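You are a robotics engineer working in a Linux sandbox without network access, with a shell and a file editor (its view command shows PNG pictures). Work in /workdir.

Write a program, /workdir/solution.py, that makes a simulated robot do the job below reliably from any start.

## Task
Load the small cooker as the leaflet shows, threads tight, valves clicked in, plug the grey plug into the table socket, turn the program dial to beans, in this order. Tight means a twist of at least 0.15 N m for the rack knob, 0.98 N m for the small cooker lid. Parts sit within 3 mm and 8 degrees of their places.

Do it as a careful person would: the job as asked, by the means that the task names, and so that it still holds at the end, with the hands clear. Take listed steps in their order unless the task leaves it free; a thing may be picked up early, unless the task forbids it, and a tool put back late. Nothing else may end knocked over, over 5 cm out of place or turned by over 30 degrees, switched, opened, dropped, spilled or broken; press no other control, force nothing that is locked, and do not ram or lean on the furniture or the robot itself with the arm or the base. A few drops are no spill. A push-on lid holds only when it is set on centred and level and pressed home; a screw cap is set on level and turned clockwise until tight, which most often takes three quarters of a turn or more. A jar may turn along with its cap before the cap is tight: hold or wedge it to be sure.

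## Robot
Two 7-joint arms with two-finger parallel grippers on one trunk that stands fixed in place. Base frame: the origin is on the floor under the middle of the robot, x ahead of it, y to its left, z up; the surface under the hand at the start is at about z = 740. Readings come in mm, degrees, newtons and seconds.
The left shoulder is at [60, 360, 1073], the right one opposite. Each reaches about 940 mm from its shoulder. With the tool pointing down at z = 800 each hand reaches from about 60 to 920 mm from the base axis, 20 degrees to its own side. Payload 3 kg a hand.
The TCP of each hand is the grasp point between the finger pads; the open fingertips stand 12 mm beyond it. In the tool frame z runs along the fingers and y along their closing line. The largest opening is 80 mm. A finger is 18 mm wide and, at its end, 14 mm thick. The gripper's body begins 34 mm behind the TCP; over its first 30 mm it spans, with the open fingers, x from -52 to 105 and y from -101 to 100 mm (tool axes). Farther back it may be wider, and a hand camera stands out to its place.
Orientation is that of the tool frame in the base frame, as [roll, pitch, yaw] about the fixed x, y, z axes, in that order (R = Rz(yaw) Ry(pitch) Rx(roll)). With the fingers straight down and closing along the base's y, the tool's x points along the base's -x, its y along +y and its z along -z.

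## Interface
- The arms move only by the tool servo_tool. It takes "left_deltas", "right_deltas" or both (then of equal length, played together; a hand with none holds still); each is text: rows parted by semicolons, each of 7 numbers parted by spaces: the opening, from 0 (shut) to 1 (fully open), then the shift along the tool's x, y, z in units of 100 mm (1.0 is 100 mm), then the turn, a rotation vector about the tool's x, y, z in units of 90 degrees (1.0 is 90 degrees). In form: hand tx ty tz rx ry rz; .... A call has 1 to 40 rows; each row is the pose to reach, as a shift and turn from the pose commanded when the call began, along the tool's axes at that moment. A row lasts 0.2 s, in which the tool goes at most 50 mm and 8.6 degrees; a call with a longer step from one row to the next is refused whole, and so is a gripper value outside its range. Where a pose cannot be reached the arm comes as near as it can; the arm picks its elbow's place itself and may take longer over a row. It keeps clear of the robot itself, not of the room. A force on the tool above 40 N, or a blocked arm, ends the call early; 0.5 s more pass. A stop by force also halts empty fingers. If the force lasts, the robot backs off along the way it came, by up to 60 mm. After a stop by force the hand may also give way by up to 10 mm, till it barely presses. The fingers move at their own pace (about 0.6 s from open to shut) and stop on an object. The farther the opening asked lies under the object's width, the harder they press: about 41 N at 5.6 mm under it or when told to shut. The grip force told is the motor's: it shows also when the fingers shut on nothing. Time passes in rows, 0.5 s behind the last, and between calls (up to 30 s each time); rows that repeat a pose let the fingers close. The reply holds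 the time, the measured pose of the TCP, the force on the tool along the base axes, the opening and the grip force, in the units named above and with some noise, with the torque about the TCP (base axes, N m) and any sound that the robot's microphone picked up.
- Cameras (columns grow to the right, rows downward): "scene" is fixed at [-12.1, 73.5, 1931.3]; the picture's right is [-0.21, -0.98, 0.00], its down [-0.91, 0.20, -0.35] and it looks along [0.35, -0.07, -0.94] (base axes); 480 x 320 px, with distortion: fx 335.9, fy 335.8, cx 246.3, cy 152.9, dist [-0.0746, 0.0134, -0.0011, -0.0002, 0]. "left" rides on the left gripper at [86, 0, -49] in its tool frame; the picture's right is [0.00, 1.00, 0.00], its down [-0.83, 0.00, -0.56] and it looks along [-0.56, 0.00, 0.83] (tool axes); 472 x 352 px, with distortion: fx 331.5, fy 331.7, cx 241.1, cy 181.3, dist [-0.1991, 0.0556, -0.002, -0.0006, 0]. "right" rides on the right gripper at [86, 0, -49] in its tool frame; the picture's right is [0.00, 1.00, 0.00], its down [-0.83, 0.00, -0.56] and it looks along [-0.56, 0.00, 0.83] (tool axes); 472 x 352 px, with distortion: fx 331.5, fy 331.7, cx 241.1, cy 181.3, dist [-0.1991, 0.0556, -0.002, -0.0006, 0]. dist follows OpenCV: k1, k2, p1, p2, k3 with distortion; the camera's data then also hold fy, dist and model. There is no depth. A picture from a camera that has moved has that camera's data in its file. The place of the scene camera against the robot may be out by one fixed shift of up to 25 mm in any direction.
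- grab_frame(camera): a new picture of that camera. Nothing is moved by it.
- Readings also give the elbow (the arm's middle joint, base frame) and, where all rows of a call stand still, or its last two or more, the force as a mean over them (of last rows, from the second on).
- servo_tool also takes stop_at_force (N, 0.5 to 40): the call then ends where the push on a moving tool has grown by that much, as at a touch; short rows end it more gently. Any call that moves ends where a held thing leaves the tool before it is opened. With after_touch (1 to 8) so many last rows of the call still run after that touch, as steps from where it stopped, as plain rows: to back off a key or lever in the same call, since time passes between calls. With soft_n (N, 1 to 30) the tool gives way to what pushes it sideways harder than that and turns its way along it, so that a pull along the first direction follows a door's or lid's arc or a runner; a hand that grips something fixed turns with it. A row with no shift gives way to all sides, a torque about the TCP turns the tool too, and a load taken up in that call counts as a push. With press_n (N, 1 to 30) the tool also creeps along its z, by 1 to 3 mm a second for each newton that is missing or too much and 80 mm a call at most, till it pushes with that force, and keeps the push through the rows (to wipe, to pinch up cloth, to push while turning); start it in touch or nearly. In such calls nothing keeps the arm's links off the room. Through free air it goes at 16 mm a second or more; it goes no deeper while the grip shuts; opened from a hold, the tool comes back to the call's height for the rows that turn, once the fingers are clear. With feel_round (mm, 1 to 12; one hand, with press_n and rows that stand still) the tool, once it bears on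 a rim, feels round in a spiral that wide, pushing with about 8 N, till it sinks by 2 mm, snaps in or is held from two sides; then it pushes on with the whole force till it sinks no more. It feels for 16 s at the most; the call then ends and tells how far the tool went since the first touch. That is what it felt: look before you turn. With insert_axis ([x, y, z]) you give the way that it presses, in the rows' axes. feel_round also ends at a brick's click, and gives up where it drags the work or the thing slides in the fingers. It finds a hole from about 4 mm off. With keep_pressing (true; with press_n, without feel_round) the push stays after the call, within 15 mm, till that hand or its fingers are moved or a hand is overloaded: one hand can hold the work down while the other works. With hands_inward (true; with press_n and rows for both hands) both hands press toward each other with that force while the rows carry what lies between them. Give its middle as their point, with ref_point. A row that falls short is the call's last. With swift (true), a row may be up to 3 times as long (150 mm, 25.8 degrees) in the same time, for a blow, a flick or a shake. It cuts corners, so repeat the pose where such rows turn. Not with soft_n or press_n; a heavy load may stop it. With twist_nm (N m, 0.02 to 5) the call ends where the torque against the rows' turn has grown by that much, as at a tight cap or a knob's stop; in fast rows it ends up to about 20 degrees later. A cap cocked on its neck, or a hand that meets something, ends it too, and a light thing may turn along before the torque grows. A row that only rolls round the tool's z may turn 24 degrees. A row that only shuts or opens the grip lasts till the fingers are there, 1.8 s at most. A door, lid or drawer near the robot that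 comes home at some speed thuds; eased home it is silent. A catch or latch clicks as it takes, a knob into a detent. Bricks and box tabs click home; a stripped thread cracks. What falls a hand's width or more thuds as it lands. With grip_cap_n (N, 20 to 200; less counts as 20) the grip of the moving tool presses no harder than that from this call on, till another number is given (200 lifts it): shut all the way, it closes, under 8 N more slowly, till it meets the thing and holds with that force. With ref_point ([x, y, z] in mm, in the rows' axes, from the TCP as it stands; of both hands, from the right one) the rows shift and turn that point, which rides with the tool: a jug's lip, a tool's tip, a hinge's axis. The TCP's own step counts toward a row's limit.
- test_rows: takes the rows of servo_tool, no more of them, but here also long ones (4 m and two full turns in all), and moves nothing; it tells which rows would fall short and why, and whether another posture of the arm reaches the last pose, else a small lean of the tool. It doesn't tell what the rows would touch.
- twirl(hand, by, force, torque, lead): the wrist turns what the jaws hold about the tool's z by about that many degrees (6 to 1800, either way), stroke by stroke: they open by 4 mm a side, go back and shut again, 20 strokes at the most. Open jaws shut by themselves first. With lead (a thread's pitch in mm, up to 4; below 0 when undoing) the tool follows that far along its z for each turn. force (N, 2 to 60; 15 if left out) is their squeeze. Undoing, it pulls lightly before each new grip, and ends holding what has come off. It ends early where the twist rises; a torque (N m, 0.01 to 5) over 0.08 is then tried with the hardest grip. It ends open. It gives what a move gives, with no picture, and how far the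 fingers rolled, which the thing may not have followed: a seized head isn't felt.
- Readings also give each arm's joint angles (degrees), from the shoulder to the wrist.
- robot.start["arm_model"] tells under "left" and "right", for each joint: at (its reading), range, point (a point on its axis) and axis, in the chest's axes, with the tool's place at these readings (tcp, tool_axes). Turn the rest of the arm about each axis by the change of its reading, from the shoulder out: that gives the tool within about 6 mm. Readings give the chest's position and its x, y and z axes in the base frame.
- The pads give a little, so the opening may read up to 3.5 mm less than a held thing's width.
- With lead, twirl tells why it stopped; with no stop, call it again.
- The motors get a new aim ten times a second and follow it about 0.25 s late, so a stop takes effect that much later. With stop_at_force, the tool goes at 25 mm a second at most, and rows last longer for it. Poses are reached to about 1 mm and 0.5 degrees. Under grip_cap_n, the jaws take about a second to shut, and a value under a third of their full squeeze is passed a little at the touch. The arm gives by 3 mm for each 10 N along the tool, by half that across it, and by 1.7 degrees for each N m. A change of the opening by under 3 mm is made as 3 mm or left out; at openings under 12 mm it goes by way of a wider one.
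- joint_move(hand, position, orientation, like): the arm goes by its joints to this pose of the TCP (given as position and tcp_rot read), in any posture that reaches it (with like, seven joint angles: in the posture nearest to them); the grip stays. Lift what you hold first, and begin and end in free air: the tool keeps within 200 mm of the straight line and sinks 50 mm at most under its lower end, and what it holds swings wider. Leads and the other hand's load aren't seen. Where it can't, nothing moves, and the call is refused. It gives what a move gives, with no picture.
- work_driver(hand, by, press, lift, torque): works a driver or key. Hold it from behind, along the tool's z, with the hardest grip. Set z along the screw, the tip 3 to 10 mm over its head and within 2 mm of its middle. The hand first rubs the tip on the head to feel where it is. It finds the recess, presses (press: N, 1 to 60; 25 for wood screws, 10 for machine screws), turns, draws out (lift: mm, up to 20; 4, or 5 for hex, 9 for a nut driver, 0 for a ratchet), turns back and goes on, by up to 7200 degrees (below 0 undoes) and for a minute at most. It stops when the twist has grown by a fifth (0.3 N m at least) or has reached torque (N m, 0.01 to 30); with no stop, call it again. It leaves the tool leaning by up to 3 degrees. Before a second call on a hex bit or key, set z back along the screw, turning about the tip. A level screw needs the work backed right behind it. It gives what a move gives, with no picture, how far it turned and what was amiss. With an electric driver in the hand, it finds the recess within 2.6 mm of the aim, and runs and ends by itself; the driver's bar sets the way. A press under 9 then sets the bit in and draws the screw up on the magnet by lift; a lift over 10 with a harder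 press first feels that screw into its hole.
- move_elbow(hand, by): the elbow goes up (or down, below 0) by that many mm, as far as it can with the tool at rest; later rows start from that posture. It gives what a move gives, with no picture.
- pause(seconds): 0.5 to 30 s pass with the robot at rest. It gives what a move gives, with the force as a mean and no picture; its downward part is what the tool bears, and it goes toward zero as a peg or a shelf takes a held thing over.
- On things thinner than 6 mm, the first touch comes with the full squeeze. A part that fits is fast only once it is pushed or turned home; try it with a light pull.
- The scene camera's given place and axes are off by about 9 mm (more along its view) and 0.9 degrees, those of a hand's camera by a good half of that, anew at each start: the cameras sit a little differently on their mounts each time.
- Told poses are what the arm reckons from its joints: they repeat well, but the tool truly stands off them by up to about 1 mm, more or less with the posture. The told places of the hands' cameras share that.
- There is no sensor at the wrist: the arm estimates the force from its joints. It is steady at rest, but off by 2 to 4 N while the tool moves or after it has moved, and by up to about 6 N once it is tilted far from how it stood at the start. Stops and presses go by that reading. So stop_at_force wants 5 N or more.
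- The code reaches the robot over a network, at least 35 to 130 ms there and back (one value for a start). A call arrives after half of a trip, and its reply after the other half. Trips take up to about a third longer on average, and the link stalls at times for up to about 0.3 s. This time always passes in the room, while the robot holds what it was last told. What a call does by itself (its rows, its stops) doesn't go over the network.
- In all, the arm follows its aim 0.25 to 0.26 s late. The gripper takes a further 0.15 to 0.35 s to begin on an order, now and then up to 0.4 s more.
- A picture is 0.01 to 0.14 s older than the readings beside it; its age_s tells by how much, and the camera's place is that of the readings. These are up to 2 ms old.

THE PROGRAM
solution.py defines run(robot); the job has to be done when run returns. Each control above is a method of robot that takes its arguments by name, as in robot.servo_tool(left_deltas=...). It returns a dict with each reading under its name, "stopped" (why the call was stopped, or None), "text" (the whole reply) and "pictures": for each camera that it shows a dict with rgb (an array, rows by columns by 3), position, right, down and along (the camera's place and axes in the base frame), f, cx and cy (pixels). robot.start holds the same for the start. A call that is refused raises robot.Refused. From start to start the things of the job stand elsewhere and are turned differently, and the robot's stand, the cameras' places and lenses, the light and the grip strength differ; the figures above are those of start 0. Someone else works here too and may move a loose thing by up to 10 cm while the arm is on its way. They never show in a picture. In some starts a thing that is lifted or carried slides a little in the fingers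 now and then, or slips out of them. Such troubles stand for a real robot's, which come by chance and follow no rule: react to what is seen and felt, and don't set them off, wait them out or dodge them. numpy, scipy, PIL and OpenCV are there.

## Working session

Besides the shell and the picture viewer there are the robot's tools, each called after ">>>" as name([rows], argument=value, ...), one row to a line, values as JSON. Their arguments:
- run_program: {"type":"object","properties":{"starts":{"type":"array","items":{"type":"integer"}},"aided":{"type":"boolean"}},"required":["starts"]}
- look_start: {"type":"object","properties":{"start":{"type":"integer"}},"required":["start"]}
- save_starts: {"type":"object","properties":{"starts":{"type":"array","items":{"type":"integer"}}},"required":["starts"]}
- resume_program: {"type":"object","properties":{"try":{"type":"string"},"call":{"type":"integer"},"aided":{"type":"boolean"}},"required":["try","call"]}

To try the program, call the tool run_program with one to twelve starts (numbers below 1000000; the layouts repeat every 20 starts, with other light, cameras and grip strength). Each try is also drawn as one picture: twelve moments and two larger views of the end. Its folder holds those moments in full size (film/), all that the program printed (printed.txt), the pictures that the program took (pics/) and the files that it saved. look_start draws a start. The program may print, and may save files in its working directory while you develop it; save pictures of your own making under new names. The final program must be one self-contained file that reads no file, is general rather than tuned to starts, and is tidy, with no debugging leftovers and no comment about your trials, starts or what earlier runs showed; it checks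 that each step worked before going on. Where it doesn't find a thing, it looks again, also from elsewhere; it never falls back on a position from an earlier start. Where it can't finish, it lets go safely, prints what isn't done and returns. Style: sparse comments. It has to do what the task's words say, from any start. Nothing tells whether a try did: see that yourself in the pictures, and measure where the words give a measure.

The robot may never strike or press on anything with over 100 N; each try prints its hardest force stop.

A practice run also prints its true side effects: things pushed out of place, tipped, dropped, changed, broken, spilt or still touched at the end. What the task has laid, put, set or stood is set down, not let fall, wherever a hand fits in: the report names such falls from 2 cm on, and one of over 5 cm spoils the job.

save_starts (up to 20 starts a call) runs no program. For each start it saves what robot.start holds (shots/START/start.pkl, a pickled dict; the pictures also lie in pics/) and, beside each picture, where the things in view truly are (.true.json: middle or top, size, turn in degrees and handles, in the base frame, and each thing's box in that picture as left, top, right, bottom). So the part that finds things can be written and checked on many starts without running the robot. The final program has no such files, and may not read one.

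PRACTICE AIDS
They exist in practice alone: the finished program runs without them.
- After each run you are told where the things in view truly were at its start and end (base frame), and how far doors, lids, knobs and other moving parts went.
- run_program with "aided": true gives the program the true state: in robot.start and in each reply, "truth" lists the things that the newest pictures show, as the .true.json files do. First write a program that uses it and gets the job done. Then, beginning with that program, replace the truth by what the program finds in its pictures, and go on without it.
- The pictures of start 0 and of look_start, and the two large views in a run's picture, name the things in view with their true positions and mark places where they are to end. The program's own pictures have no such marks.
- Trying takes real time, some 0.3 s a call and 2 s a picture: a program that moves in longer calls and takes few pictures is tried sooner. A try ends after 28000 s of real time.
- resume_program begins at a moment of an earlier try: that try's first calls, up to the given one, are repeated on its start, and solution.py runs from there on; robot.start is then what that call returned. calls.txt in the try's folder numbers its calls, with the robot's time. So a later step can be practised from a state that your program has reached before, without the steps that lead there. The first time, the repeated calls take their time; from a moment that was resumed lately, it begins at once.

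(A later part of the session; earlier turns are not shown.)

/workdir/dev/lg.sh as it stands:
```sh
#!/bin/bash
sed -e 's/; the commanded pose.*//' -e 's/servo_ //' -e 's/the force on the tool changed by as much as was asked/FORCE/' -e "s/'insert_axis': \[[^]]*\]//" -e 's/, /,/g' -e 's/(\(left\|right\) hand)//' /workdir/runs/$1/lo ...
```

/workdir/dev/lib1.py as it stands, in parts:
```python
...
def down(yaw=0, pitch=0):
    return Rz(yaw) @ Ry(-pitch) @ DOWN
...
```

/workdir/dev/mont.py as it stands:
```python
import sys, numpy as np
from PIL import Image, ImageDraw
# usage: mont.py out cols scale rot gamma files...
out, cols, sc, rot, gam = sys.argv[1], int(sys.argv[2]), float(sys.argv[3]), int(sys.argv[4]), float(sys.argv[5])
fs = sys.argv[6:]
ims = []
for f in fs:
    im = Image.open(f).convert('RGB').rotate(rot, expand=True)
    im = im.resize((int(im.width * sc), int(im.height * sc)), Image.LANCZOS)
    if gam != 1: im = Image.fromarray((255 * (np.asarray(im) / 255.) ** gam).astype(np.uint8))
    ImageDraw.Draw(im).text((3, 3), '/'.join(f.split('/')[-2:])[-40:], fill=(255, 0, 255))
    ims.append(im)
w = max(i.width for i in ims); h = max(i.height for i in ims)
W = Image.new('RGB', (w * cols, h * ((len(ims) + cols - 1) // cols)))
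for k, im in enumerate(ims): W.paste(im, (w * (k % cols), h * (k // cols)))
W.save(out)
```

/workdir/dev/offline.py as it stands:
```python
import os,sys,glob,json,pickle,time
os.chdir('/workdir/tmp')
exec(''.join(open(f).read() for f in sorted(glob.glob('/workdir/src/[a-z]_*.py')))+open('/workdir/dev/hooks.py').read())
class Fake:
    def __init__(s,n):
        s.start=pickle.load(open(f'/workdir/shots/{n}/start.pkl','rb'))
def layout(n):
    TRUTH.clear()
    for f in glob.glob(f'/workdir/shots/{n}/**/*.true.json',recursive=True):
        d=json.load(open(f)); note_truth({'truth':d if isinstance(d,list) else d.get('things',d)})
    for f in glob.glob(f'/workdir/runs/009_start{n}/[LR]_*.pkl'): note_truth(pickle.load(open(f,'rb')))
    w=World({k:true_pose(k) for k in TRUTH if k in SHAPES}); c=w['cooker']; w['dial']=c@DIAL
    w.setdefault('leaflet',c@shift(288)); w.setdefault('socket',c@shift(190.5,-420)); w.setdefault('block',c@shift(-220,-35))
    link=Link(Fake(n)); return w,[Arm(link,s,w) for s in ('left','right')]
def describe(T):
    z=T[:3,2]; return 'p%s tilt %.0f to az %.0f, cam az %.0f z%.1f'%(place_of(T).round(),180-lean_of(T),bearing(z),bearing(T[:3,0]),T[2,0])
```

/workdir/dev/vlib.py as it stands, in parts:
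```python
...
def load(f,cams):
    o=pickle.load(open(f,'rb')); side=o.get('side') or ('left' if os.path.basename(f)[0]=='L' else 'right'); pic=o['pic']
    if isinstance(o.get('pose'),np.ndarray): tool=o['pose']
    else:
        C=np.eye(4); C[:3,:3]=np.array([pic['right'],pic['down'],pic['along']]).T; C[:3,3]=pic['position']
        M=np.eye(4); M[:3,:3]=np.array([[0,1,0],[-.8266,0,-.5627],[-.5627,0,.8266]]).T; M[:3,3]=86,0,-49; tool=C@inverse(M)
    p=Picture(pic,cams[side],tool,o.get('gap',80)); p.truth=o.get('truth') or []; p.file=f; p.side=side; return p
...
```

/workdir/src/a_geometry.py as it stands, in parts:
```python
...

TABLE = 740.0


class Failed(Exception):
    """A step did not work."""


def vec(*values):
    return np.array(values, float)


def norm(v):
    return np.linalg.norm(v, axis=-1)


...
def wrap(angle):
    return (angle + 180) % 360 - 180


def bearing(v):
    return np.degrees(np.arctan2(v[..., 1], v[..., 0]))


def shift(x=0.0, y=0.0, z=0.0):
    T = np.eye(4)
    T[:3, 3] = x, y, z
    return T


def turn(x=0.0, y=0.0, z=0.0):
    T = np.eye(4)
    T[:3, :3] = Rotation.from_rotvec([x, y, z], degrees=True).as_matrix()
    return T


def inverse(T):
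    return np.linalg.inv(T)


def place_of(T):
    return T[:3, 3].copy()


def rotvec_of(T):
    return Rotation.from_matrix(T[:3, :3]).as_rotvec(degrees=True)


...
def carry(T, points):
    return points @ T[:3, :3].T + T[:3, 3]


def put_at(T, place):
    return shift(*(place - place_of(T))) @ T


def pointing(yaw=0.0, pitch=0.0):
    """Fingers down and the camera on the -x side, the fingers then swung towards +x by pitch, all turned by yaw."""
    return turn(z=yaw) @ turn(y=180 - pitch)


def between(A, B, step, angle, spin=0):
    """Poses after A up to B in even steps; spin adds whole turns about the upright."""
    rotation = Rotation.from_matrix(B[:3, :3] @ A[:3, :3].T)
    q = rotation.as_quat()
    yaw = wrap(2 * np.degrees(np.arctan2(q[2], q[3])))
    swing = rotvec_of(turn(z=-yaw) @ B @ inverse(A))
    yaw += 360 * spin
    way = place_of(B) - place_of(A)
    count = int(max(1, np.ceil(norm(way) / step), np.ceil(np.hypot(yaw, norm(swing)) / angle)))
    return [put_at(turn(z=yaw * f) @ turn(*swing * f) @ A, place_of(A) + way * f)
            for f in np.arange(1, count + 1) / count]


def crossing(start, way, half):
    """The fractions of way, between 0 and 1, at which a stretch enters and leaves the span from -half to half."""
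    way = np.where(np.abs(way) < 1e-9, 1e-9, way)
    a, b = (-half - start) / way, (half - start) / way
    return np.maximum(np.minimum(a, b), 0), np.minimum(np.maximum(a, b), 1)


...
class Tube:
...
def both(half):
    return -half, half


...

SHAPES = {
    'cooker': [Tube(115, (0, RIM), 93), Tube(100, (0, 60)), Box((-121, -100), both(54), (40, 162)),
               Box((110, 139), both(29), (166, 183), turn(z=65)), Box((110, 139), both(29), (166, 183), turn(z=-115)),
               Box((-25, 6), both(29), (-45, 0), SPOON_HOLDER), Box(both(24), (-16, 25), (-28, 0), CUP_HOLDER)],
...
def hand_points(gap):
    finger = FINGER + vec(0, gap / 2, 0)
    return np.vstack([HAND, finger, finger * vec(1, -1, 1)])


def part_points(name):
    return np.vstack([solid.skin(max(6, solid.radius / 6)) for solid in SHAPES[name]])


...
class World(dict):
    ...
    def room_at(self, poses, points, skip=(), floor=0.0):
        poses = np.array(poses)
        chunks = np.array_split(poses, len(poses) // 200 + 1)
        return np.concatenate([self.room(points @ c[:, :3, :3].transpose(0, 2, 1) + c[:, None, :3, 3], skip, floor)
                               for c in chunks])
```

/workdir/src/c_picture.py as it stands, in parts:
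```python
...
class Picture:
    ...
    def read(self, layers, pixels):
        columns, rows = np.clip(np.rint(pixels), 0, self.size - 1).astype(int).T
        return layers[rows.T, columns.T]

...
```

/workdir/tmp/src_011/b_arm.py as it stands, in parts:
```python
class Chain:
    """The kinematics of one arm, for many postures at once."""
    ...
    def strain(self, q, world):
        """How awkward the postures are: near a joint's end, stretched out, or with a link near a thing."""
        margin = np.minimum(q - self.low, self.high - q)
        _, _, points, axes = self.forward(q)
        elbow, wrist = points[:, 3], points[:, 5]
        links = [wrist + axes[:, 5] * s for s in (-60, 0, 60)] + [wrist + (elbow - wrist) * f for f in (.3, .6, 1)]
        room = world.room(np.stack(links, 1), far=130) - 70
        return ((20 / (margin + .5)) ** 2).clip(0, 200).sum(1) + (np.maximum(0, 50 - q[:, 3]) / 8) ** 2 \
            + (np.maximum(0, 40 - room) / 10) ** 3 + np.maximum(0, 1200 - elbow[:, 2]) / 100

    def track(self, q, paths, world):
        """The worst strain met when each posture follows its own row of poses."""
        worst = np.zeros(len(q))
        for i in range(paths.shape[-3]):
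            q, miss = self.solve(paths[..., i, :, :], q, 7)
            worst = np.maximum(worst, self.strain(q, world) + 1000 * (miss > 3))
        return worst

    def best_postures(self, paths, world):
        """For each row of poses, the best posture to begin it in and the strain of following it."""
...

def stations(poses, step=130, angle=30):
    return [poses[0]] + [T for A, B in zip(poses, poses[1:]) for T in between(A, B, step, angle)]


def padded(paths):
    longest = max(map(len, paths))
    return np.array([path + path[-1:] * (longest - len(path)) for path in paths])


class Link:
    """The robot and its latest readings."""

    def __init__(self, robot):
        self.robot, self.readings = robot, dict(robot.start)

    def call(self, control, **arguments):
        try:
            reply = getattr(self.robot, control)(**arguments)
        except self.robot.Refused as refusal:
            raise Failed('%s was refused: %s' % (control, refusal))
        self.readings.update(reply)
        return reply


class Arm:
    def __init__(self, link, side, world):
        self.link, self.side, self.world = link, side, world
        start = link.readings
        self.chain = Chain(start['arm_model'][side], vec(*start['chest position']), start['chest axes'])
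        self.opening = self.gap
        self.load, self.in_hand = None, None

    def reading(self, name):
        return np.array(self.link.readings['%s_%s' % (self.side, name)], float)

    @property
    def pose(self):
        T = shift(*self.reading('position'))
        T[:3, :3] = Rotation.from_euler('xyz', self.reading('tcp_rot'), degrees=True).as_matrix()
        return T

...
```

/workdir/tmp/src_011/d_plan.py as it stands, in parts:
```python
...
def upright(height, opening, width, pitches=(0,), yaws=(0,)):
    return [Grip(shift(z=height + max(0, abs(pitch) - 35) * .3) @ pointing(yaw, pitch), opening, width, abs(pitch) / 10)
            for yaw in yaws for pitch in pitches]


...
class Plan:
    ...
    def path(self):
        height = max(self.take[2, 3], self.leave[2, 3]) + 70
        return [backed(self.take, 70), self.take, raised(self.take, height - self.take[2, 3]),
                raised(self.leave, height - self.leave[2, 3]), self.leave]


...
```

```bash
cd /workdir && dev/lg.sh 011_start1 420 | awk '/FAILED spoon/,/STEP dial/' | sed 's/stops so far: 1,the hardest at 47 N//' | head -8 | cut -c1-200; python - <<'E'
import pickle,glob
for f in sorted(glob.glob('/workdir/runs/011_start1/1[6-9]*.pkl')):
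    o=pickle.load(open(f,'rb'))
    for t in o['truth']:
        if t['name'] in('rice spoon','small cooker'): print(f[-20:],t)
E
python dev/mont.py tmp/m.png 2 1 0 1 runs/011_start1/film/10_476s.png runs/011_start1/film/11_548s.png
```

```text
FAILED spoon the right hand was stopped on its way (stopped in row 24 : the held thing left the tool
    TRUTH 161_fail rice spoon [382.0,7.0,761.0] -63.0 88 [740.0,782.0] 
#162 t451 r  p[474.3,102.4,1008.0] r[179.6,-61.8,-61.7] F[-0.6,0.0,0.1] M[-0.03,0.03,0.07] gap 14.1 q[45,41,26,79,-60,111,-42] 
#163 t453 r  p[445.7,157.5,1041.1] r[179.5,-61.8,-61.6] F[0.0,0.1,-0.1] M[-0.04,0.09,-0.08] gap 14.1 q[54,48,25,62,-61,120,-47] 
STEP plug
PLAN plug right 5.9 [ 664.5 -358.9  758. ] [ 711.5 -444.   792.8] 35
#164 t459 r  p[623.0,-359.3,815.0] r[179.7,-34.8,-0.9] F[1.2,-0.7,1.4] M[0.05,0.09,-0.04] gap 48.1 q[-2,31,4,140,8,-26,-186] 
#165 t460 r  p[624.1,-357.4,815.2] r[-179.7,-34.9,-1.2] F[1.5,-0.9,1.4] M[0.04,0.17,-0.03] gap 48.1 q[-3,31,5,140,7,-26,-186] 
_start1/161_fail.pkl {'name': 'rice spoon', 'centre': [382.0, 7.0, 761.0], 'size': [50.0, 14.0, 170.0], 'yaw': -63.0, 'tilt': 88, 'foot_top_z': [740.0, 782.0]}
_start1/161_fail.pkl {'name': 'small cooker', 'centre': [585.0, 66.0, 832.0], 'size': [281.0, 234.0, 185.0], 'yaw': -93.0, 'tilt': 0, 'foot_top_z': [740.0, 925.0]}
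t1/166_plug_look.pkl {'name': 'rice spoon', 'centre': [391.0, -15.0, 747.0], 'size': [50.0, 14.0, 170.0], 'yaw': -75.0, 'tilt': 90, 'foot_top_z': [740.0, 754.0]}
t1/166_plug_look.pkl {'name': 'small cooker', 'centre': [585.0, 66.0, 832.0], 'size': [281.0, 234.0, 185.0], 'yaw': -93.0, 'tilt': 0, 'foot_top_z': [740.0, 925.0]}
t1/171_plug_held.pkl {'name': 'rice spoon', 'centre': [391.0, -15.0, 747.0], 'size': [50.0, 14.0, 170.0], 'yaw': -75.0, 'tilt': 90, 'foot_top_z': [740.0, 754.0]}
t1/171_plug_held.pkl {'name': 'small cooker', 'centre': [585.0, 66.0, 832.0], 'size': [281.0, 234.0, 185.0], 'yaw': -93.0, 'tilt': 0, 'foot_top_z': [740.0, 925.0]}
t1/173_plug_held.pkl {'name': 'rice spoon', 'centre': [391.0, -15.0, 747.0], 'size': [50.0, 14.0, 170.0], 'yaw': -75.0, 'tilt': 90, 'foot_top_z': [740.0, 754.0]}
t1/179_plug_look.pkl {'name': 'rice spoon', 'centre': [391.0, -15.0, 747.0], 'size': [50.0, 14.0, 170.0], 'yaw': -75.0, 'tilt': 90, 'foot_top_z': [740.0, 754.0]}
```

View /workdir/tmp/m.png

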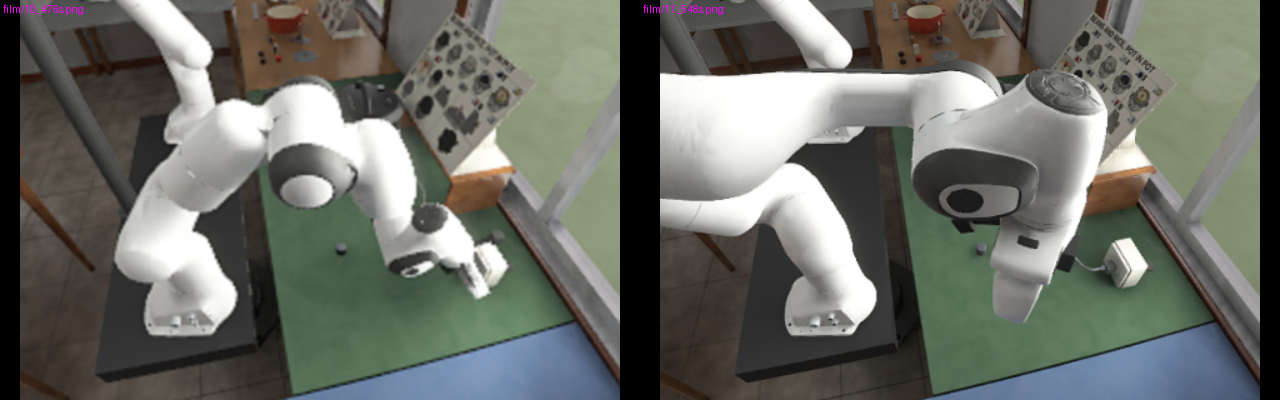

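```bash
cd /workdir && grep -h -E "^(fine|far|base|spin)" runs/01[23]_start*/printed.txt | sed "s/'arm_model.*//" | cut -c1-700 | head -8; cat dev/t9.py; dev/lg.sh 011_start2 200 | grep -v TRUTH | awk '/STEP knob/,/STEP spoon/' | cut -c1-250
```

```text
fine 0 10 {'stopped': None, 'text': 'every row is in reach', 'every row is in reach': '', 'truth': [{'name': 'small inner pot', 'centre': [577.0, 296.0, 810.0], 'size': [200.0, 200.0, 140.0], 'yaw': -80.0, 'tilt': 0, 'foot_top_z': [740.0, 880.0]}, {'name': 'pan rack', 'centre': [324.0, 284.0, 796.0], 'size': [140.0, 140.0, 112.0], 'yaw': -93.0, 'tilt': 0, 'foot_top_z': [740.0, 852.0]}, {'name': 'bean pan', 'centre': [578.0, 517.0, 761.0], 'size': [164.0, 164.0, 42.0], 'yaw': -3.0, 'tilt': 0, 'foot_top_z': [740.0, 782.0]}, {'name': 'rice pan', 'centre': [304.0, 503.0, 761.0], 'size': [164.0, 164.0, 42.0], 'yaw': -37.0, 'tilt': 0, 'foot_top_z': [740.0, 782.0]}, {'name': 'drip cup', 'centre': [
fine 1 1 {'stopped': None, 'text': 'every row is in reach', 'every row is in reach': '', 'truth': [{'name': 'small inner pot', 'centre': [577.0, 296.0, 810.0], 'size': [200.0, 200.0, 140.0], 'yaw': -80.0, 'tilt': 0, 'foot_top_z': [740.0, 880.0]}, {'name': 'pan rack', 'centre': [324.0, 284.0, 796.0], 'size': [140.0, 140.0, 112.0], 'yaw': -93.0, 'tilt': 0, 'foot_top_z': [740.0, 852.0]}, {'name': 'bean pan', 'centre': [578.0, 517.0, 761.0], 'size': [164.0, 164.0, 42.0], 'yaw': -3.0, 'tilt': 0, 'foot_top_z': [740.0, 782.0]}, {'name': 'rice pan', 'centre': [304.0, 503.0, 761.0], 'size': [164.0, 164.0, 42.0], 'yaw': -37.0, 'tilt': 0, 'foot_top_z': [740.0, 782.0]}, {'name': 'drip cup', 'centre': [3
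far 0 16 {'stopped': None, 'text': 'left hand would fall short: row 10, 11, 12, 13, 14, 15, 16 (row 10: the arm is stretched; short by 45.0 mm and 5.0 degrees; no clear posture reaches the last pose from here)', 'left hand would fall short': 'row 10, 11, 12, 13, 14, 15, 16 (row 10: the arm is stretched; short by 45.0 mm and 5.0 degrees; no clear posture reaches the last pose from here)', 'truth': [{'name': 'small inner pot', 'centre': [577.0, 296.0, 810.0], 'size': [200.0, 200.0, 140.0], 'yaw': -80.0, 'tilt': 0, 'foot_top_z': [740.0, 880.0]}, {'name': 'pan rack', 'centre': [324.0, 284.0, 796.0], 'size': [140.0, 140.0, 112.0], 'yaw': -93.0, 'tilt': 0, 'foot_top_z': [740.0, 852.0]}, {'name': '
far 1 1 {'stopped': None, 'text': 'left hand would fall short: row 1 (row 1: the arm is stretched; short by 305.0 mm and 33.0 degrees; no clear posture reaches the last pose from here)', 'left hand would fall short': 'row 1 (row 1: the arm is stretched; short by 305.0 mm and 33.0 degrees; no clear posture reaches the last pose from here)', 'truth': [{'name': 'small inner pot', 'centre': [577.0, 296.0, 810.0], 'size': [200.0, 200.0, 140.0], 'yaw': -80.0, 'tilt': 0, 'foot_top_z': [740.0, 880.0]}, {'name': 'pan rack', 'centre': [324.0, 284.0, 796.0], 'size': [140.0, 140.0, 112.0], 'yaw': -93.0, 'tilt': 0, 'foot_top_z': [740.0, 852.0]}, {'name': 'bean pan', 'centre': [578.0, 517.0, 761.0], 'size
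base 0 15 {'stopped': None, 'text': 'left hand would fall short: row 13, 14, 15 (row 13: the arm would meet the other arm; short by 10.0 mm and 0.0 degrees; no clear posture reaches the last pose from here)', 'left hand would fall short': 'row 13, 14, 15 (row 13: the arm would meet the other arm; short by 10.0 mm and 0.0 degrees; no clear posture reaches the last pose from here)', 'truth': [{'name': 'small inner pot', 'centre': [577.0, 296.0, 810.0], 'size': [200.0, 200.0, 140.0], 'yaw': -80.0, 'tilt': 0, 'foot_top_z': [740.0, 880.0]}, {'name': 'pan rack', 'centre': [324.0, 284.0, 796.0], 'size': [140.0, 140.0, 112.0], 'yaw': -93.0, 'tilt': 0, 'foot_top_z': [740.0, 852.0]}, {'name': 'bean pa
base 1 2 {'stopped': None, 'text': 'left hand would fall short: row 2 (row 2: the arm would meet the other arm; short by 91.0 mm and 0.0 degrees; no clear posture reaches the last pose from here)', 'left hand would fall short': 'row 2 (row 2: the arm would meet the other arm; short by 91.0 mm and 0.0 degrees; no clear posture reaches the last pose from here)', 'truth': [{'name': 'small inner pot', 'centre': [577.0, 296.0, 810.0], 'size': [200.0, 200.0, 140.0], 'yaw': -80.0, 'tilt': 0, 'foot_top_z': [740.0, 880.0]}, {'name': 'pan rack', 'centre': [324.0, 284.0, 796.0], 'size': [140.0, 140.0, 112.0], 'yaw': -93.0, 'tilt': 0, 'foot_top_z': [740.0, 852.0]}, {'name': 'bean pan', 'centre': [578.0,
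spin 0 39 {'stopped': None, 'text': 'every row is in reach', 'every row is in reach': '', 'truth': [{'name': 'small inner pot', 'centre': [577.0, 296.0, 810.0], 'size': [200.0, 200.0, 140.0], 'yaw': -80.0, 'tilt': 0, 'foot_top_z': [740.0, 880.0]}, {'name': 'pan rack', 'centre': [324.0, 284.0, 796.0], 'size': [140.0, 140.0, 112.0], 'yaw': -93.0, 'tilt': 0, 'foot_top_z': [740.0, 852.0]}, {'name': 'bean pan', 'centre': [578.0, 517.0, 761.0], 'size': [164.0, 164.0, 42.0], 'yaw': -3.0, 'tilt': 0, 'foot_top_z': [740.0, 782.0]}, {'name': 'rice pan', 'centre': [304.0, 503.0, 761.0], 'size': [164.0, 164.0, 42.0], 'yaw': -37.0, 'tilt': 0, 'foot_top_z': [740.0, 782.0]}, {'name': 'drip cup', 'centre': [
spin 1 3 {'stopped': None, 'text': 'every row is in reach', 'every row is in reach': '', 'truth': [{'name': 'small inner pot', 'centre': [577.0, 296.0, 810.0], 'size': [200.0, 200.0, 140.0], 'yaw': -80.0, 'tilt': 0, 'foot_top_z': [740.0, 880.0]}, {'name': 'pan rack', 'centre': [324.0, 284.0, 796.0], 'size': [140.0, 140.0, 112.0], 'yaw': -93.0, 'tilt': 0, 'foot_top_z': [740.0, 852.0]}, {'name': 'bean pan', 'centre': [578.0, 517.0, 761.0], 'size': [164.0, 164.0, 42.0], 'yaw': -3.0, 'tilt': 0, 'foot_top_z': [740.0, 782.0]}, {'name': 'rice pan', 'centre': [304.0, 503.0, 761.0], 'size': [164.0, 164.0, 42.0], 'yaw': -37.0, 'tilt': 0, 'foot_top_z': [740.0, 782.0]}, {'name': 'drip cup', 'centre': [3
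exec(open('/workdir/dev/offline.py').read())
for n in map(int,sys.argv[1:]):
    w,arms=layout(n); c=w['cooker']; print('start',n,place_of(c))
    lid=c@shift(z=186)@turn(z=-90)
    goals={'pot':c@shift(z=72),'rack':c@shift(z=63)@turn(z=30),'bean pan':c@shift(z=123),'rice pan':c@shift(z=123),'knob':c@shift(z=163),'lid':lid@turn(z=36),'steam valve':lid@STEAM_PIN@shift(z=-12),'float valve':lid@FLOAT_SEAT@shift(z=-10),'drip cup':c@CUP_HOLDER@shift(z=-20),'spoon':c@SPOON_HOLDER@shift(z=-45),'plug':w['socket']@shift(-3,0,35)}
    for name,g in goals.items():
        if name not in w: continue
        t=time.time(); grips=GRIPS[name][:1] if name=='knob' else GRIPS[name]
        p=make_plan(w,arms,name,spins(name,g),grips)
        if not p or p.cost>22:
          print('  %-11s %.1fs'%(name,time.time()-t),p and '%s c%.1f  %s -> %s'%(p.arm.side,p.cost,describe(p.take),describe(p.leave)))
          if name in SMALL+('spoon',):
            sp=free_spots(w,name); p=make_plan(w,arms,name,[T for s in sp[:3] for T in spins(name,s)],loose_grips(name)); print('      aside',p and '%s c%.1f  %s -> %s'%(p.arm.side,p.cost,describe(p.take),describe(p.leave)))
        w[name]=lid if name=='lid' else g if name not in ('pot','rack','bean pan','rice pan') else c@shift(z={'pot':60,'rack':63,'bean pan':79,'rice pan':121}[name])
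STEP knob
PLAN knob right 5.7 [320. 111. 757.] [592. -74. 920.] 0
#63 t121 l  p[400.5,599.8,1149.9] r[-179.9,-0.1,-144.9] F[-0.7,-1.1,0.5] M[-0.03,-0.18,-0.07] gap 49.6 q[-17,-27,-16,133,-7,73,6] 
#64 t130 r  p[319.7,111.4,826.6] r[-179.9,0.2,5.9] F[0.9,-0.2,-0.4] M[0.26,0.02,0.3] gap 50.0 q[55,22,6,130,-4,28,-122] 
#65 t131 r  p[320.1,110.5,827.7] r[-179.9,0.1,5.9] F[0.9,0.1,0.0] M[0.19,0.05,0.21] gap 50.0 q[55,22,6,130,-4,28,-122] 
#67 t132 r  p[320.0,110.9,789.1] r[179.6,-0.4,6.4] F[0.6,0.7,0.9] M[0.24,0.06,0.14] gap 50.0 q[56,28,4,128,-6,24,-120] 
#68 t134 r {'stop_at_force': 9} p[319.6,111.0,756.6] r[180.0,0.2,5.9] F[2.3,0.4,1.0] M[0.09,0.23,0.34] gap 50.0 q[56,33,5,127,-7,21,-120] 
#69 t136 r {'grip_cap_n': 200} p[320.1,111.1,756.7] r[180.0,0.2,5.9] F[0.9,0.6,0.3] M[-0.03,-0.09,0.18] gap 29.3 q[56,33,5,127,-7,21,-120] 
#70 t138 r  p[320.4,110.6,816.3] r[180.0,0.2,5.8] F[1.2,-0.5,-1.0] M[0.2,0.05,0.19] gap 29.3 q[55,24,6,129,-5,27,-122] 
   expected foot [320.3 110.6 799.3] true foot [320. 111. 800.]
#72 t142 r  p[591.3,-74.3,962.7] r[-179.9,-0.2,0.2] F[2.0,0.4,1.5] M[0.12,0.1,0.09] gap 29.3 q[35,16,-7,114,3,50,-154] 
   expected foot [591.4 -74.3 945.7] true foot [591. -74. 946.]
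#74 t143 r  p[592.1,-73.9,938.2] r[-180.0,0.3,-0.3] F[1.6,-0.7,-0.2] M[0.27,0.22,0.19] gap 29.3 q[35,19,-7,114,3,48,-154] 
#75 t145 r {'stop_at_force': 6} p[592.2,-74.3,925.5] r[-180.0,0.3,-0.3] F[-0.3,-0.4,1.7] M[0.2,-0.17,0.24] gap 29.3 q[35,20,-7,114,3,46,-154] stopped in row 8 : FORCE
knob short 5.5
#76 t213 twirl r {'by': 1200,'force': 20,'torque': 0.25,'lead': 1} p[591.3,-74.5,921.2] r[179.4,0.1,85.8] F[3.2,0.1,-0.8] M[0.3,0.32,0.15] gap 45.6 q[42,20,-14,115,6,45,118] fingers rolled: 1180.0 | s
#78 t278 twirl r {'by': 1200,'force': 20,'torque': 0.25,'lead': 1} p[592.2,-74.4,919.8] r[-179.3,0.5,105.3] F[0.4,-0.1,-0.6] M[0.3,0.05,0.17] gap 46.5 q[33,21,-5,114,2,46,102] fingers rolled: 880.0 | 
#80 t304 twirl r {'by': 1200,'force': 20,'torque': 0.25,'lead': 1} p[591.5,-74.5,919.7] r[-180.0,-0.7,-136.2] F[1.7,-0.3,0.5] M[0.15,0.05,0.07] gap 45.8 q[16,21,12,114,-6,46,-11] fingers rolled: 111.0
#82 t305 r  p[591.5,-74.5,919.7] r[-180.0,-0.7,-136.2] F[1.7,-0.1,0.7] M[0.13,0.04,0.07] gap 59.8 q[16,21,12,114,-6,46,-11] 
#83 t307 r  p[591.8,-73.6,989.7] r[-180.0,-0.7,-136.2] F[0.7,-0.2,0.4] M[0.21,0.01,0.06] gap 59.8 q[16,15,13,112,-4,55,-12] 
CONFIRM knob [0. 0. 0.]
STEP lid
PLAN lid right 4.3 [ 419.8 -403.9  824. ] [ 580.1  -81.2 1010. ] 0
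#85 t311 r  p[420.7,-405.0,894.3] r[-179.8,0.0,-94.6] F[1.3,0.3,-0.5] M[0.12,0.06,0.11] gap 54.8 q[2,-11,-10,163,-4,28,-90] 
#86 t312 r  p[420.4,-403.5,893.2] r[179.8,-0.2,-95.1] F[0.9,0.1,0.0] M[0.16,0.18,0.18] gap 54.8 q[2,-11,-9,163,-4,29,-89] 
#88 t313 r  p[418.8,-403.8,856.1] r[-179.9,0.1,-95.1] F[0.5,-2.2,-0.1] M[0.47,-0.04,0.33] gap 54.8 q[2,-4,-10,163,-2,20,-91] 
#89 t316 r {'stop_at_force': 9} p[420.6,-403.7,824.6] r[-179.9,0.1,-95.2] F[1.8,1.3,1.9] M[0.05,0.09,0.15] gap 54.8 q[3,4,-9,162,3,14,-94] 
#90 t318 r {'grip_cap_n': 200} p[420.1,-403.7,824.5] r[-179.9,0.1,-95.2] F[-0.5,1.3,2.1] M[-0.06,0.2,-0.04] gap 17.6 q[3,3,-9,162,2,14,-94] 
#91 t320 r  p[420.6,-404.0,884.7] r[-180.0,0.1,-95.2] F[1.8,-1.1,-7.2] M[0.23,0.42,0.07] gap 17.6 q[2,-10,-10,163,-3,27,-89] 
   expected foot [ 432.8 -405.   800.7] true foot [ 433. -405.  800.]
#93 t324 r  p[579.3,-80.8,1055.9] r[179.9,0.0,-53.9] F[0.3,-0.3,-5.3] M[0.2,0.1,0.08] gap 17.6 q[21,8,7,111,-1,62,-97] 
   expected foot [589.  -73.7 971.9] true foot [589. -74. 971.]
#95 t325 r  p[580.1,-81.2,1032.2] r[179.9,0.0,-53.9] F[0.8,-1.5,-7.0] M[0.31,0.1,0.19] gap 17.6 q[21,9,7,112,-2,58,-97] 
#96 t327 r {'stop_at_force': 14} p[580.0,-80.7,1010.4] r[-179.8,-0.2,-53.9] F[-0.1,-0.2,-3.5] M[-0.06,0.26,0.05] gap 17.6 q[21,11,8,114,-2,55,-97] stopped in row 8 : FORCE
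#97 t330 r {'press_n': 16} p[577.7,-75.3,1010.1] r[-179.3,0.0,-82.6] F[-2.5,-4.7,8.6] M[0.39,0.1,0.87] gap 17.7 q[23,11,6,114,-2,54,-67] 
#98 t332 r {'press_n': 16} p[577.7,-73.5,1010.0] r[-179.5,-0.1,-92.4] F[-4.9,-7.9,8.5] M[0.36,0.03,1.14] gap 18.1 q[24,11,5,114,-2,55,-58] 
#99 t334 r {'press_n': 16} p[577.5,-72.7,1009.6] r[-179.4,-0.2,-97.3] F[-6.4,-7.2,10.0] M[-0.02,0.05,1.04] gap 19.7 q[25,11,5,114,-2,55,-52] 
#100 t336 r {'press_n': 16} p[577.8,-72.0,1009.4] r[-179.4,-0.1,-102.1] F[-6.3,-7.4,9.5] M[0.14,-0.18,1.17] gap 21.4 q[25,11,4,114,-2,55,-48] 
#101 t337 r {'press_n': 16} p[578.1,-71.5,1009.3] r[-179.5,-0.3,-105.9] F[-6.0,-10.6,8.7] M[0.2,0.01,1.43] gap 23.0 q[25,11,4,114,-2,55,-44] 
#102 t339 r  p[578.1,-71.2,1009.6] r[-179.4,-0.4,-104.9] F[1.4,-1.0,0.5] M[0.3,0.07,0.18] gap 53.2 q[25,11,4,114,-2,55,-45] 
#103 t340 r  p[577.9,-69.7,1071.8] r[-179.4,-0.4,-105.0] F[-0.1,-1.3,-0.1] M[0.24,-0.08,0.09] gap 53.2 q[25,8,5,108,-2,64,-45] 
CONFIRM lid [0. 0. 0.]
STEP steam valve
PLAN steam valve right 8.2 [ 325. -224.  764.] [ 646.6 -109.   997.9] 55
#105 t349 r  p[364.5,-265.3,803.7] r[179.7,-55.3,133.4] F[1.0,-2.4,-0.4] M[0.07,-0.11,-0.24] gap 48.2 q[9,21,-10,143,43,69,10] 
#107 t351 r  p[342.7,-243.4,782.9] r[-179.9,-54.8,133.1] F[1.5,-1.9,-1.7] M[0.05,-0.01,-0.3] gap 48.2 q[12,23,-9,146,48,65,8] 
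#108 t353 r {'stop_at_force': 9} p[325.3,-224.0,763.8] r[-179.9,-54.8,132.7] F[0.7,-2.9,0.3] M[0.1,-0.15,-0.27] gap 48.2 q[14,25,-6,147,52,61,6] 
#109 t355 r {'grip_cap_n': 200} p[325.2,-224.0,763.7] r[-179.9,-54.8,132.7] F[0.8,-2.9,0.2] M[0.11,-0.12,-0.27] gap 25.9 q[14,25,-6,147,52,61,6] 
#110 t357 r  p[358.7,-260.2,798.0] r[-179.9,-54.8,132.6] F[2.5,-0.7,-0.9] M[-0.06,0.03,-0.12] gap 25.9 q[11,21,-10,144,44,68,9] 
   expected foot [ 358.7 -260.3  774. ] true foot [ 359. -260.  774.]
#112 t361 r  p[646.4,-108.5,1039.1] r[-179.9,-55.3,135.0] F[0.4,-2.5,-1.1] M[0.03,-0.05,-0.2] gap 26.0 q[14,38,-7,74,47,105,49] 
   expected foot [ 646.3 -108.4 1015.1] true foot [ 647. -108. 1016.]
#114 t362 r  p[647.0,-108.9,1015.0] r[-179.7,-54.8,134.8] F[1.5,-2.4,0.2] M[0.12,-0.07,-0.28] gap 26.0 q[15,39,-7,76,46,103,48] 
#115 t364 r {'stop_at_force': 6} p[646.7,-109.3,1009.2] r[-179.6,-54.8,134.7] F[0.4,-2.3,1.1] M[0.04,-0.05,-0.17] gap 26.0 q[15,39,-7,76,46,102,47] stopped in row 6 : FORCE
#116 t367 r {'press_n': 22,'feel_round': 3,} p[646.0,-110.1,996.8] r[179.8,-55.0,135.3] F[1.1,-1.3,2.5] M[0.03,-0.02,-0.21] gap 26.0 q[14,40,-7,77,46,101,46] the right tool went since the first touch:
steam click True
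#117 t369 r  p[646.0,-110.1,996.8] r[179.8,-55.0,135.3] F[1.3,-1.2,0.6] M[0.0,0.0,-0.18] gap 40.0 q[14,40,-7,77,46,101,46] 
#118 t370 r  p[645.9,-110.3,1066.5] r[179.8,-55.0,135.3] F[0.8,-1.8,-0.3] M[0.1,-0.19,-0.31] gap 40.0 q[13,36,-6,73,46,107,51] 
CONFIRM steam valve [-0.6 -1.   0.1]
STEP float valve
PLAN float valve left 17.5 [ 404.8 -244.3  756.3] [650.5 -24.7 993.3] 35
#120 t375 r  p[399.5,-599.9,1150.1] r[-180.0,0.0,145.1] F[2.5,1.0,1.2] M[0.23,0.35,0.16] gap 40.0 q[-2,-30,-28,133,-14,74,12] 
#121 t384 l  p[371.7,-221.2,813.8] r[-179.9,-35.1,-35.1] F[-3.2,-0.8,2.1] M[0.1,-0.08,0.16] gap 31.6 q[44,39,17,110,-95,21,-73] 
#123 t385 l  p[389.7,-233.5,782.2] r[-179.9,-35.1,-35.1] F[-3.0,-1.5,1.1] M[0.2,-0.14,0.06] gap 31.6 q[44,45,16,103,-97,21,-73] 
#124 t387 l {'stop_at_force': 9} p[404.9,-244.2,756.6] r[179.6,-34.8,-34.8] F[-4.3,-1.4,0.3] M[0.15,-0.35,0.37] gap 31.6 q[44,50,15,98,-97,20,-74] 
#125 t389 l {'grip_cap_n': 200} p[404.8,-244.2,756.5] r[179.6,-34.8,-34.8] F[-4.3,-1.4,0.2] M[0.15,-0.35,0.38] gap 12.3 q[44,50,15,98,-97,20,-74] 
#126 t391 l  p[377.0,-224.5,805.5] r[179.6,-34.8,-34.7] F[-2.0,-0.3,0.1] M[0.04,-0.26,0.07] gap 12.3 q[44,40,17,108,-95,21,-73] 
   expected foot [ 395.  -237.1  796.1] true foot [ 396.1 -223.5  796. ]
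#128 t397 l  p[650.3,-25.7,1034.3] r[179.9,54.7,59.9] F[-1.4,-1.3,-0.4] M[-0.03,-0.02,0.12] gap 12.3 q[-3,40,33,82,35,73,-109] 
#129 t398 l  p[650.2,-24.5,1033.3] r[-179.5,55.1,60.3] F[-1.2,-1.7,-1.7] M[-0.2,0.09,0.17] gap 12.3 q[-4,40,33,81,35,74,-109] 
   expected foot [ 645.4  -32.5 1011.3] true foot [ 646.  -32. 1010.]
#131 t399 l  p[651.1,-24.8,1007.6] r[179.6,55.0,60.0] F[-1.3,-1.7,-1.3] M[0.0,0.04,0.2] gap 12.3 q[-3,42,33,83,35,71,-111] 
#132 t400 l {'stop_at_force': 5} p[650.9,-25.5,1004.5] r[179.6,55.0,60.0] F[-2.1,-1.5,0.8] M[0.12,0.03,0.27] gap 12.3 q[-3,42,33,83,35,71,-111] stopped in row 4 : FORCE
#133 t407 l {'press_n': 10,'feel_round': 3,} p[650.4,-25.2,997.1] r[178.5,56.1,59.1] F[-1.4,-2.2,0.1] M[0.04,0.07,0.36] gap 12.3 q[-4,43,34,84,36,70,-113] the left tool went since the first touch: [-0
float click False
#134 t409 l  p[650.5,-25.2,997.1] r[178.5,56.1,59.1] F[-1.3,-0.8,-0.4] M[0.03,0.1,0.34] gap 24.3 q[-4,43,34,84,36,70,-113] 
#135 t410 l  p[649.8,-25.0,1066.8] r[178.5,56.0,59.1] F[-1.2,-0.9,-0.9] M[-0.07,-0.01,0.04] gap 24.3 q[-5,38,35,81,36,75,-108] 
CONFIRM float valve [ 0.1 -0.2  2.7]
#137 t416 l  p[648.1,-26.3,1037.6] r[-180.0,-0.1,165.1] F[-2.2,-0.7,1.2] M[0.17,-0.26,-0.06] gap 0.0 q[31,30,3,82,-1,69,19] 
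#138 t416 l  p[647.4,-25.9,1019.0] r[-180.0,-0.1,165.1] F[-2.0,-1.4,2.1] M[0.18,-0.41,0.06] gap 0.0 q[31,30,3,83,-1,66,19] 
#139 t419 l {'stop_at_force': 6} p[647.5,-26.4,1008.2] r[-179.7,0.1,165.0] F[-2.3,-0.1,1.1] M[0.0,-0.39,0.04] gap 0.0 q[31,31,3,84,-1,65,19] heard: snap | stopped in row 9 : FORCE
#140 t421 l {'press_n': 22,} p[647.7,-26.6,1007.8] r[-179.5,0.5,164.9] F[-7.8,4.3,21.2] M[-0.01,-0.25,0.01] gap 0.0 q[31,31,3,85,-1,64,19] 
float click False
#141 t422 l  p[648.0,-26.7,1064.7] r[-179.8,0.1,165.0] F[-1.4,-0.9,1.6] M[0.13,-0.16,-0.1] gap 0.0 q[31,29,3,79,-1,72,19] 
CONFIRM float valve [ 0.1 -1.2  0.7]
STEP drip cup
PLAN drip cup right 11.4 [421.  45. 780.] [ 652.7 -191.9  893. ] 30
#143 t428 l  p[400.0,600.0,1149.9] r[-179.9,0.1,-145.1] F[-2.5,0.7,1.2] M[-0.16,-0.29,-0.08] gap 0.0 q[-2,-30,-28,133,-14,74,12] 
#144 t430 r  p[400.3,-599.6,1190.3] r[-180.0,0.0,145.1] F[2.2,0.2,0.3] M[0.18,-0.01,0.19] gap 58.0 q[-2,-30,-26,127,-13,80,12] 
#145 t434 joint_ r  p[390.2,62.0,1189.4] r[-180.0,30.0,151.8] F[2.3,-0.6,-0.9] M[0.2,0.08,0.22] gap 58.0 q[97,-7,-33,111,-35,79,100] 
#146 t437 r  p[390.4,60.8,841.0] r[-179.9,30.1,152.2] F[0.8,1.0,-0.9] M[0.23,0.07,0.11] gap 58.0 q[95,26,-37,130,-29,31,114] 
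#147 t438 r  p[390.1,61.8,841.1] r[-179.9,30.1,152.2] F[1.9,-0.8,-0.4] M[0.3,0.15,0.2] gap 58.0 q[97,27,-39,130,-27,30,113] 
#149 t439 r  p[406.1,52.5,807.0] r[179.7,29.7,152.0] F[1.7,-0.1,0.5] M[0.26,0.28,0.33] gap 58.0 q[98,35,-42,130,-19,23,107] 
#150 t441 r {'stop_at_force': 9} p[421.1,44.7,780.3] r[-179.8,30.0,151.7] F[0.2,0.6,0.5] M[0.18,-0.02,0.25] gap 58.0 q[98,41,-43,129,-10,20,101] 
#151 t444 r {'grip_cap_n': 25} p[420.9,44.6,780.4] r[-179.8,30.0,151.7] F[0.5,0.7,0.5] M[0.17,-0.02,0.28] gap 39.7 q[98,41,-43,129,-10,20,101] 
#152 t446 r  p[394.8,58.6,832.3] r[-179.8,30.0,151.7] F[1.6,0.7,-1.1] M[0.24,0.06,0.08] gap 39.7 q[106,34,-48,131,-12,27,103] 
   expected foot [394.7  58.5 792.3] true foot [394.  59. 792.]
#154 t453 r  p[653.4,-190.9,946.2] r[-179.8,30.0,-61.9] F[0.6,0.3,0.1] M[-0.04,0.01,0.12] gap 39.7 q[126,-83,-90,100,-54,79,-74] 
   expected foot [ 653.5 -190.8  906.2] true foot [ 654. -191.  905.]
#156 t454 r  p[652.6,-191.6,921.4] r[-179.8,30.0,-61.8] F[2.7,0.8,1.0] M[0.05,0.14,0.16] gap 39.7 q[126,-84,-92,101,-56,78,-75] 
#157 t455 r {'stop_at_force': 6} p[652.8,-191.7,915.7] r[-179.9,30.0,-61.8] F[1.6,-0.8,0.4] M[0.0,-0.02,-0.17] gap 39.7 q[126,-84,-93,101,-56,77,-76] stopped in row 3 : FORCE
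#158 t461 r {'press_n': 10,'feel_round': 3,} p[651.3,-191.1,895.5] r[-179.8,30.8,-61.8] F[1.2,-1.4,0.9] M[0.11,0.16,0.04] gap 39.7 q[126,-85,-95,101,-56,76,-76] the right tool went since the first tou
#159 t462 r  p[651.3,-191.1,895.6] r[-179.8,30.8,-61.8] F[1.4,-1.4,-0.8] M[0.1,0.17,0.04] gap 53.7 q[126,-85,-95,101,-56,76,-76] 
#160 t464 r  p[667.4,-223.3,955.9] r[-179.8,30.8,-61.8] F[1.6,-1.0,-1.2] M[0.16,0.13,-0.11] gap 53.7 q[125,-79,-92,97,-49,80,-80] 
CONFIRM drip cup [-0.7 -0.1  2. ]
STEP spoon
```

```bash
cd /workdir && cp -r src tmp/src_013 && python - <<'E'
import re
p='src/b_arm.py'; s=open(p).read()
a=s.index("        return ((20 / (margin + .5))"); b=s.index("    def track(")
s=s[:a]+'''        return ((20 / (margin + .5)) ** 2).clip(0, 200).sum(1) + (np.maximum(0, 50 - q[:, 3]) / 8) ** 2 \\
            + (np.maximum(0, 40 - room) / 10) ** 3 + np.maximum(0, 1200 - elbow[:, 2]) / 100 + 1000 * (margin[:, 3] < 3)

'''+s[b:]
a=s.index("def stations(")
s=s[:a]+'''def stations(poses, step=130, angle=30):
    return [poses[0]] + [T for A, B in zip(poses, poses[1:]) for T in between(A, B, step, angle)]


def padded(paths):
    longest = max(map(len, paths))
    return np.array([path + path[-1:] * (longest - len(path)) for path in paths])


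def whole_turns(A, B):
    """The whole turns about the upright that a wrist might add on its way from A to B."""
    return [spin for spin in (0, -1, 1) if abs(heading_change(A, B) + 360 * spin) < 310]


def raised(T, height):
    return shift(z=height) @ T


def backed(T, distance):
    return T @ shift(z=-distance)


def clicked(reply):
    heard = [line for line in reply['text'].split('\\n') if line.startswith('heard')]
    return any(word in line for line in heard for word in ('snap', 'click'))


class Link:
    """The robot and its latest readings."""

    def __init__(self, robot):
        self.robot, self.readings, self.clicks = robot, dict(robot.start), 0

    def call(self, control, **arguments):
        try:
            reply = getattr(self.robot, control)(**arguments)
        except self.robot.Refused as refusal:
            raise Failed('%s was refused: %s' % (control, refusal))
        self.readings.update(reply)
        self.clicks += clicked(reply)
        return reply


class Arm:
    def __init__(self, link, side, world):
        self.link, self.side, self.world = link, side, world
        self.sign = 1 if side == 'left' else -1
        start = link.readings
        self.chain = Chain(start['arm_model'][side], vec(*start['chest position']), start['chest axes'])
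        self.opening = 80
        self.load = self.in_hand = self.width = None

    def reading(self, name):
        return np.array(self.link.readings['%s_%s' % (self.side, name)], float)

    @property
    def pose(self):
        T = shift(*self.reading('position'))
        T[:3, :3] = Rotation.from_euler('xyz', self.reading('tcp_rot'), degrees=True).as_matrix()
        return T

    @property
    def gap(self):
        return float(self.reading('finger_gap'))

    @property
    def load_pose(self):
        return self.pose @ self.in_hand

    def rows(self, poses):
        back, opening = inverse(self.pose), np.clip(self.opening / 80, 0, 1)
        rows = [[opening, *place_of(back @ T) / 100, *rotvec_of(back @ T) / 90] for T in poses]
        return {self.side + '_deltas': ';'.join(' '.join('%.5f' % v for v in row) for row in rows)}

    def play(self, poses, **options):
        for i in range(0, len(poses), 40):
            rows = poses[i:i + 40]
            if i:
                rows = between(self.pose, rows[0], 45, 8)[:-1] + rows
                return self.play(rows + poses[i + 40:], **options)
            reply = self.link.call('servo_tool', **self.rows(rows), **options)
            if self.load and self.opening == 0 and ('left the tool' in reply['text'] or self.gap < self.width - 2):
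                raise Dropped('the %s slipped out of the hand' % self.load)
            if reply['stopped'] or self.off(rows[-1]) > 20:
                break
        return reply

    def line(self, goal, step=30, angle=7, **options):
        return self.play(between(self.pose, goal, step, angle) + [goal], **options)

    def off(self, goal):
        return norm(place_of(goal) - place_of(self.pose)) + 2 * norm(rotvec_of(inverse(self.pose) @ goal))

    def go(self, goal, step=30):
        reply = self.line(goal, step)
        if not reply['stopped'] and self.off(goal) > 2:
            reply = self.line(goal, step)
        if reply['stopped'] or self.off(goal) > 5:
            raise Failed('the %s hand did not get there (%s)' % (self.side, reply['stopped'] or 'out of reach'))

    def touch(self, way, force=7, step=3):
        """Moves by up to way; tells whether it met something."""
        return bool(self.line(shift(*way) @ self.pose, step, stop_at_force=force)['stopped'])

    def jaws(self, opening, **options):
        self.opening = opening
        return self.play([self.pose] * 3, **options)

    def feel(self, way, force, width):
        """Feels round for the opening ahead and presses into it."""
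        self.play([self.pose] * 5, press_n=force, feel_round=width, insert_axis=(way @ self.pose[:3, :3]).tolist())

    def press(self, way, force, rows=8):
        self.play([self.pose] * rows, press_n=force, insert_axis=(way @ self.pose[:3, :3]).tolist())

    def short_of(self, goal, way):
        return (place_of(goal) - place_of(self.pose)) @ way

    def points(self):
        points = hand_points(max(self.gap, self.opening))
        return np.vstack([points, carry(self.in_hand, part_points(self.load))]) if self.load else points

    def routes(self, goal):
        """The ways to goal that keep clear of the things, lowest first: up, across and down."""
        start, points = self.pose, self.points()
        ends = self.world.room_at([start, goal], points, floor=15)
        top = max(start[2, 3], goal[2, 3])
        heights = list(np.arange(top, max(top + 1, 1300), 40))
        if norm((start - goal)[:2, 3]) > 150:
            above = CRUISE + max(T[2, 3] - carry(T, points)[:, 2].min() for T in (start, goal))
            heights = [h for h in heights if h >= above] or heights[-1:]
        for height, spin in itertools.product([0] * (min(heights) <= top) + heights, whole_turns(start, goal)):
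            A, B = (raised(T, max(0, height - T[2, 3])) for T in (start, goal))
            rows = between(start, A, 45, 8) + between(A, B, 45, 8, spin) + between(B, goal, 45, 8)
            fine = np.array(stations([start] + rows, 23, 8))
            needed = np.minimum.reduce([np.full(len(fine), 25)] + [
                room - 3 + np.maximum(0, norm((fine - T)[:, :2, 3]) - 10) / 3 for room, T in zip(ends, (start, goal))])
            if (self.world.room_at(fine, points, floor=15) >= needed).all():
                yield rows

    def reaches(self, poses):
        """Whether the robot reckons that the arm can follow the poses from its present posture."""
        poses = [poses[i] for i in np.unique(np.linspace(0, len(poses) - 1, 40).round().astype(int))]
        try:
            return 'fall short' not in self.link.call('test_rows', **self.rows(poses))['text']
        except Failed:
            return False

    def follow(self, goal, onward, limit=1000):
        """Takes the easiest route to goal that leaves the arm able to go on; tells whether there was one."""
        routes = list(itertools.islice(self.routes(goal), 6))
        if not routes:
            return False
        paths = padded([rows[1::2] + onward for rows in routes])
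        strain = self.chain.track(np.tile(self.reading('joint angles'), (len(paths), 1)), paths, self.world)
        for i in np.argsort(strain + [.1 * len(rows) for rows in routes])[:4]:
            if strain[i] < limit and self.reaches(routes[i] + onward):
                reply = self.play(routes[i] + [goal])
                if reply['stopped']:
                    raise Blocked('the %s hand was stopped on its way (%s)' % (self.side, reply['stopped']))
                if 2 < self.off(goal) < 20:
                    self.line(goal)
                return self.off(goal) < 5
        return False

    def travel(self, goal, then=()):
        """Goes to goal through free air, arriving in a posture from which the poses then can be followed."""
        onward = stations([goal, *then])
        best = 1000 if self.load else self.chain.best_postures(np.array([onward]), self.world)[1][0]
        if self.follow(goal, onward, min(best + 12, 1000)):
            return
        if self.load not in ('pot', 'bean pan', 'rice pan') and self.rise():
            for high in self.high_poses(goal):
                if self.refold(stations([high, raised(goal, high[2, 3] - goal[2, 3]), goal])[:-1] + onward) \\
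                        and self.follow(goal, onward, 2000):
                    return
        if not self.follow(goal, onward, 2000):
            raise Failed('the %s hand found no way there' % self.side)

    def high_poses(self, T):
        x, y, z = place_of(T)
        inward = vec(500, y / 2 + 120 * self.sign, 1190)
        return [put_at(T, vec(np.clip(x, 380, 520), y, max(z, 1190))), put_at(T, inward),
                shift(*inward) @ pointing(bearing(T[:3, 1]) - 90)]

    def rise(self):
        return self.pose[2, 3] > 1185 and self.pose[0, 3] < 530 \\
            or any(self.follow(high, [high], 2000) for high in self.high_poses(self.pose))

    def refold(self, path):
        """Goes by the joints to the start of the path, in the posture that suits it best."""
        like, strain = self.chain.best_postures(np.array([path]), self.world)
        if strain[0] >= 1000:
            return False
        try:
            reply = self.link.call(
                'joint_move', hand=self.side, position=place_of(path[0]).tolist(), like=like[0].tolist(),
                orientation=Rotation.from_matrix(path[0][:3, :3]).as_euler('xyz', degrees=True).tolist())
        except Failed:
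            return False
        if reply['stopped']:
            raise Blocked('the %s hand was stopped on its way (%s)' % (self.side, reply['stopped']))
        return True
'''
open(p,'w').write(s)

p='src/a_geometry.py'; s=open(p).read()
s=s.replace('''TABLE = 740.0
''','''TABLE = 740.0
CRUISE = TABLE + 160  # no loose thing on the table reaches this high
''')
s=s.replace('''    """A step did not work."""
''','''    """A step did not work."""


class Dropped(Failed):
    """The hand has lost its load."""


class Blocked(Failed):
    """The hand has met something where the way was thought to be free."""
''')
a=s.index("def between("); b=s.index("def crossing(")
s=s[:a]+'''def heading_change(A, B):
    q = Rotation.from_matrix(B[:3, :3] @ A[:3, :3].T).as_quat()
    return wrap(2 * np.degrees(np.arctan2(q[2], q[3])))


def between(A, B, step, angle, spin=0):
    """Poses after A up to B in even steps; spin adds whole turns about the upright."""
    yaw = heading_change(A, B)
    swing = rotvec_of(turn(z=-yaw) @ B @ inverse(A))
    yaw += 360 * spin
    way = place_of(B) - place_of(A)
    count = int(max(1, np.ceil(norm(way) / step), np.ceil(np.hypot(yaw, norm(swing)) / angle)))
    return [put_at(turn(z=yaw * f) @ turn(*swing * f) @ A, place_of(A) + way * f)
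            for f in np.arange(1, count + 1) / count]


'''+s[b:]
s=s.replace("""SHAPES = {
""","""SHAPES = {
    'robot': [Tube(80, (0, 420), None, shift(60, y, TABLE)) for y in both(360)],
""")
open(p,'w').write(s)
E
grep -n "def raised\|def backed" src/*.py
```

```text
src/b_arm.py:102:def raised(T, height):
src/b_arm.py:106:def backed(T, distance):
src/d_plan.py:46:def backed(T, distance):
src/d_plan.py:50:def raised(T, height):
```

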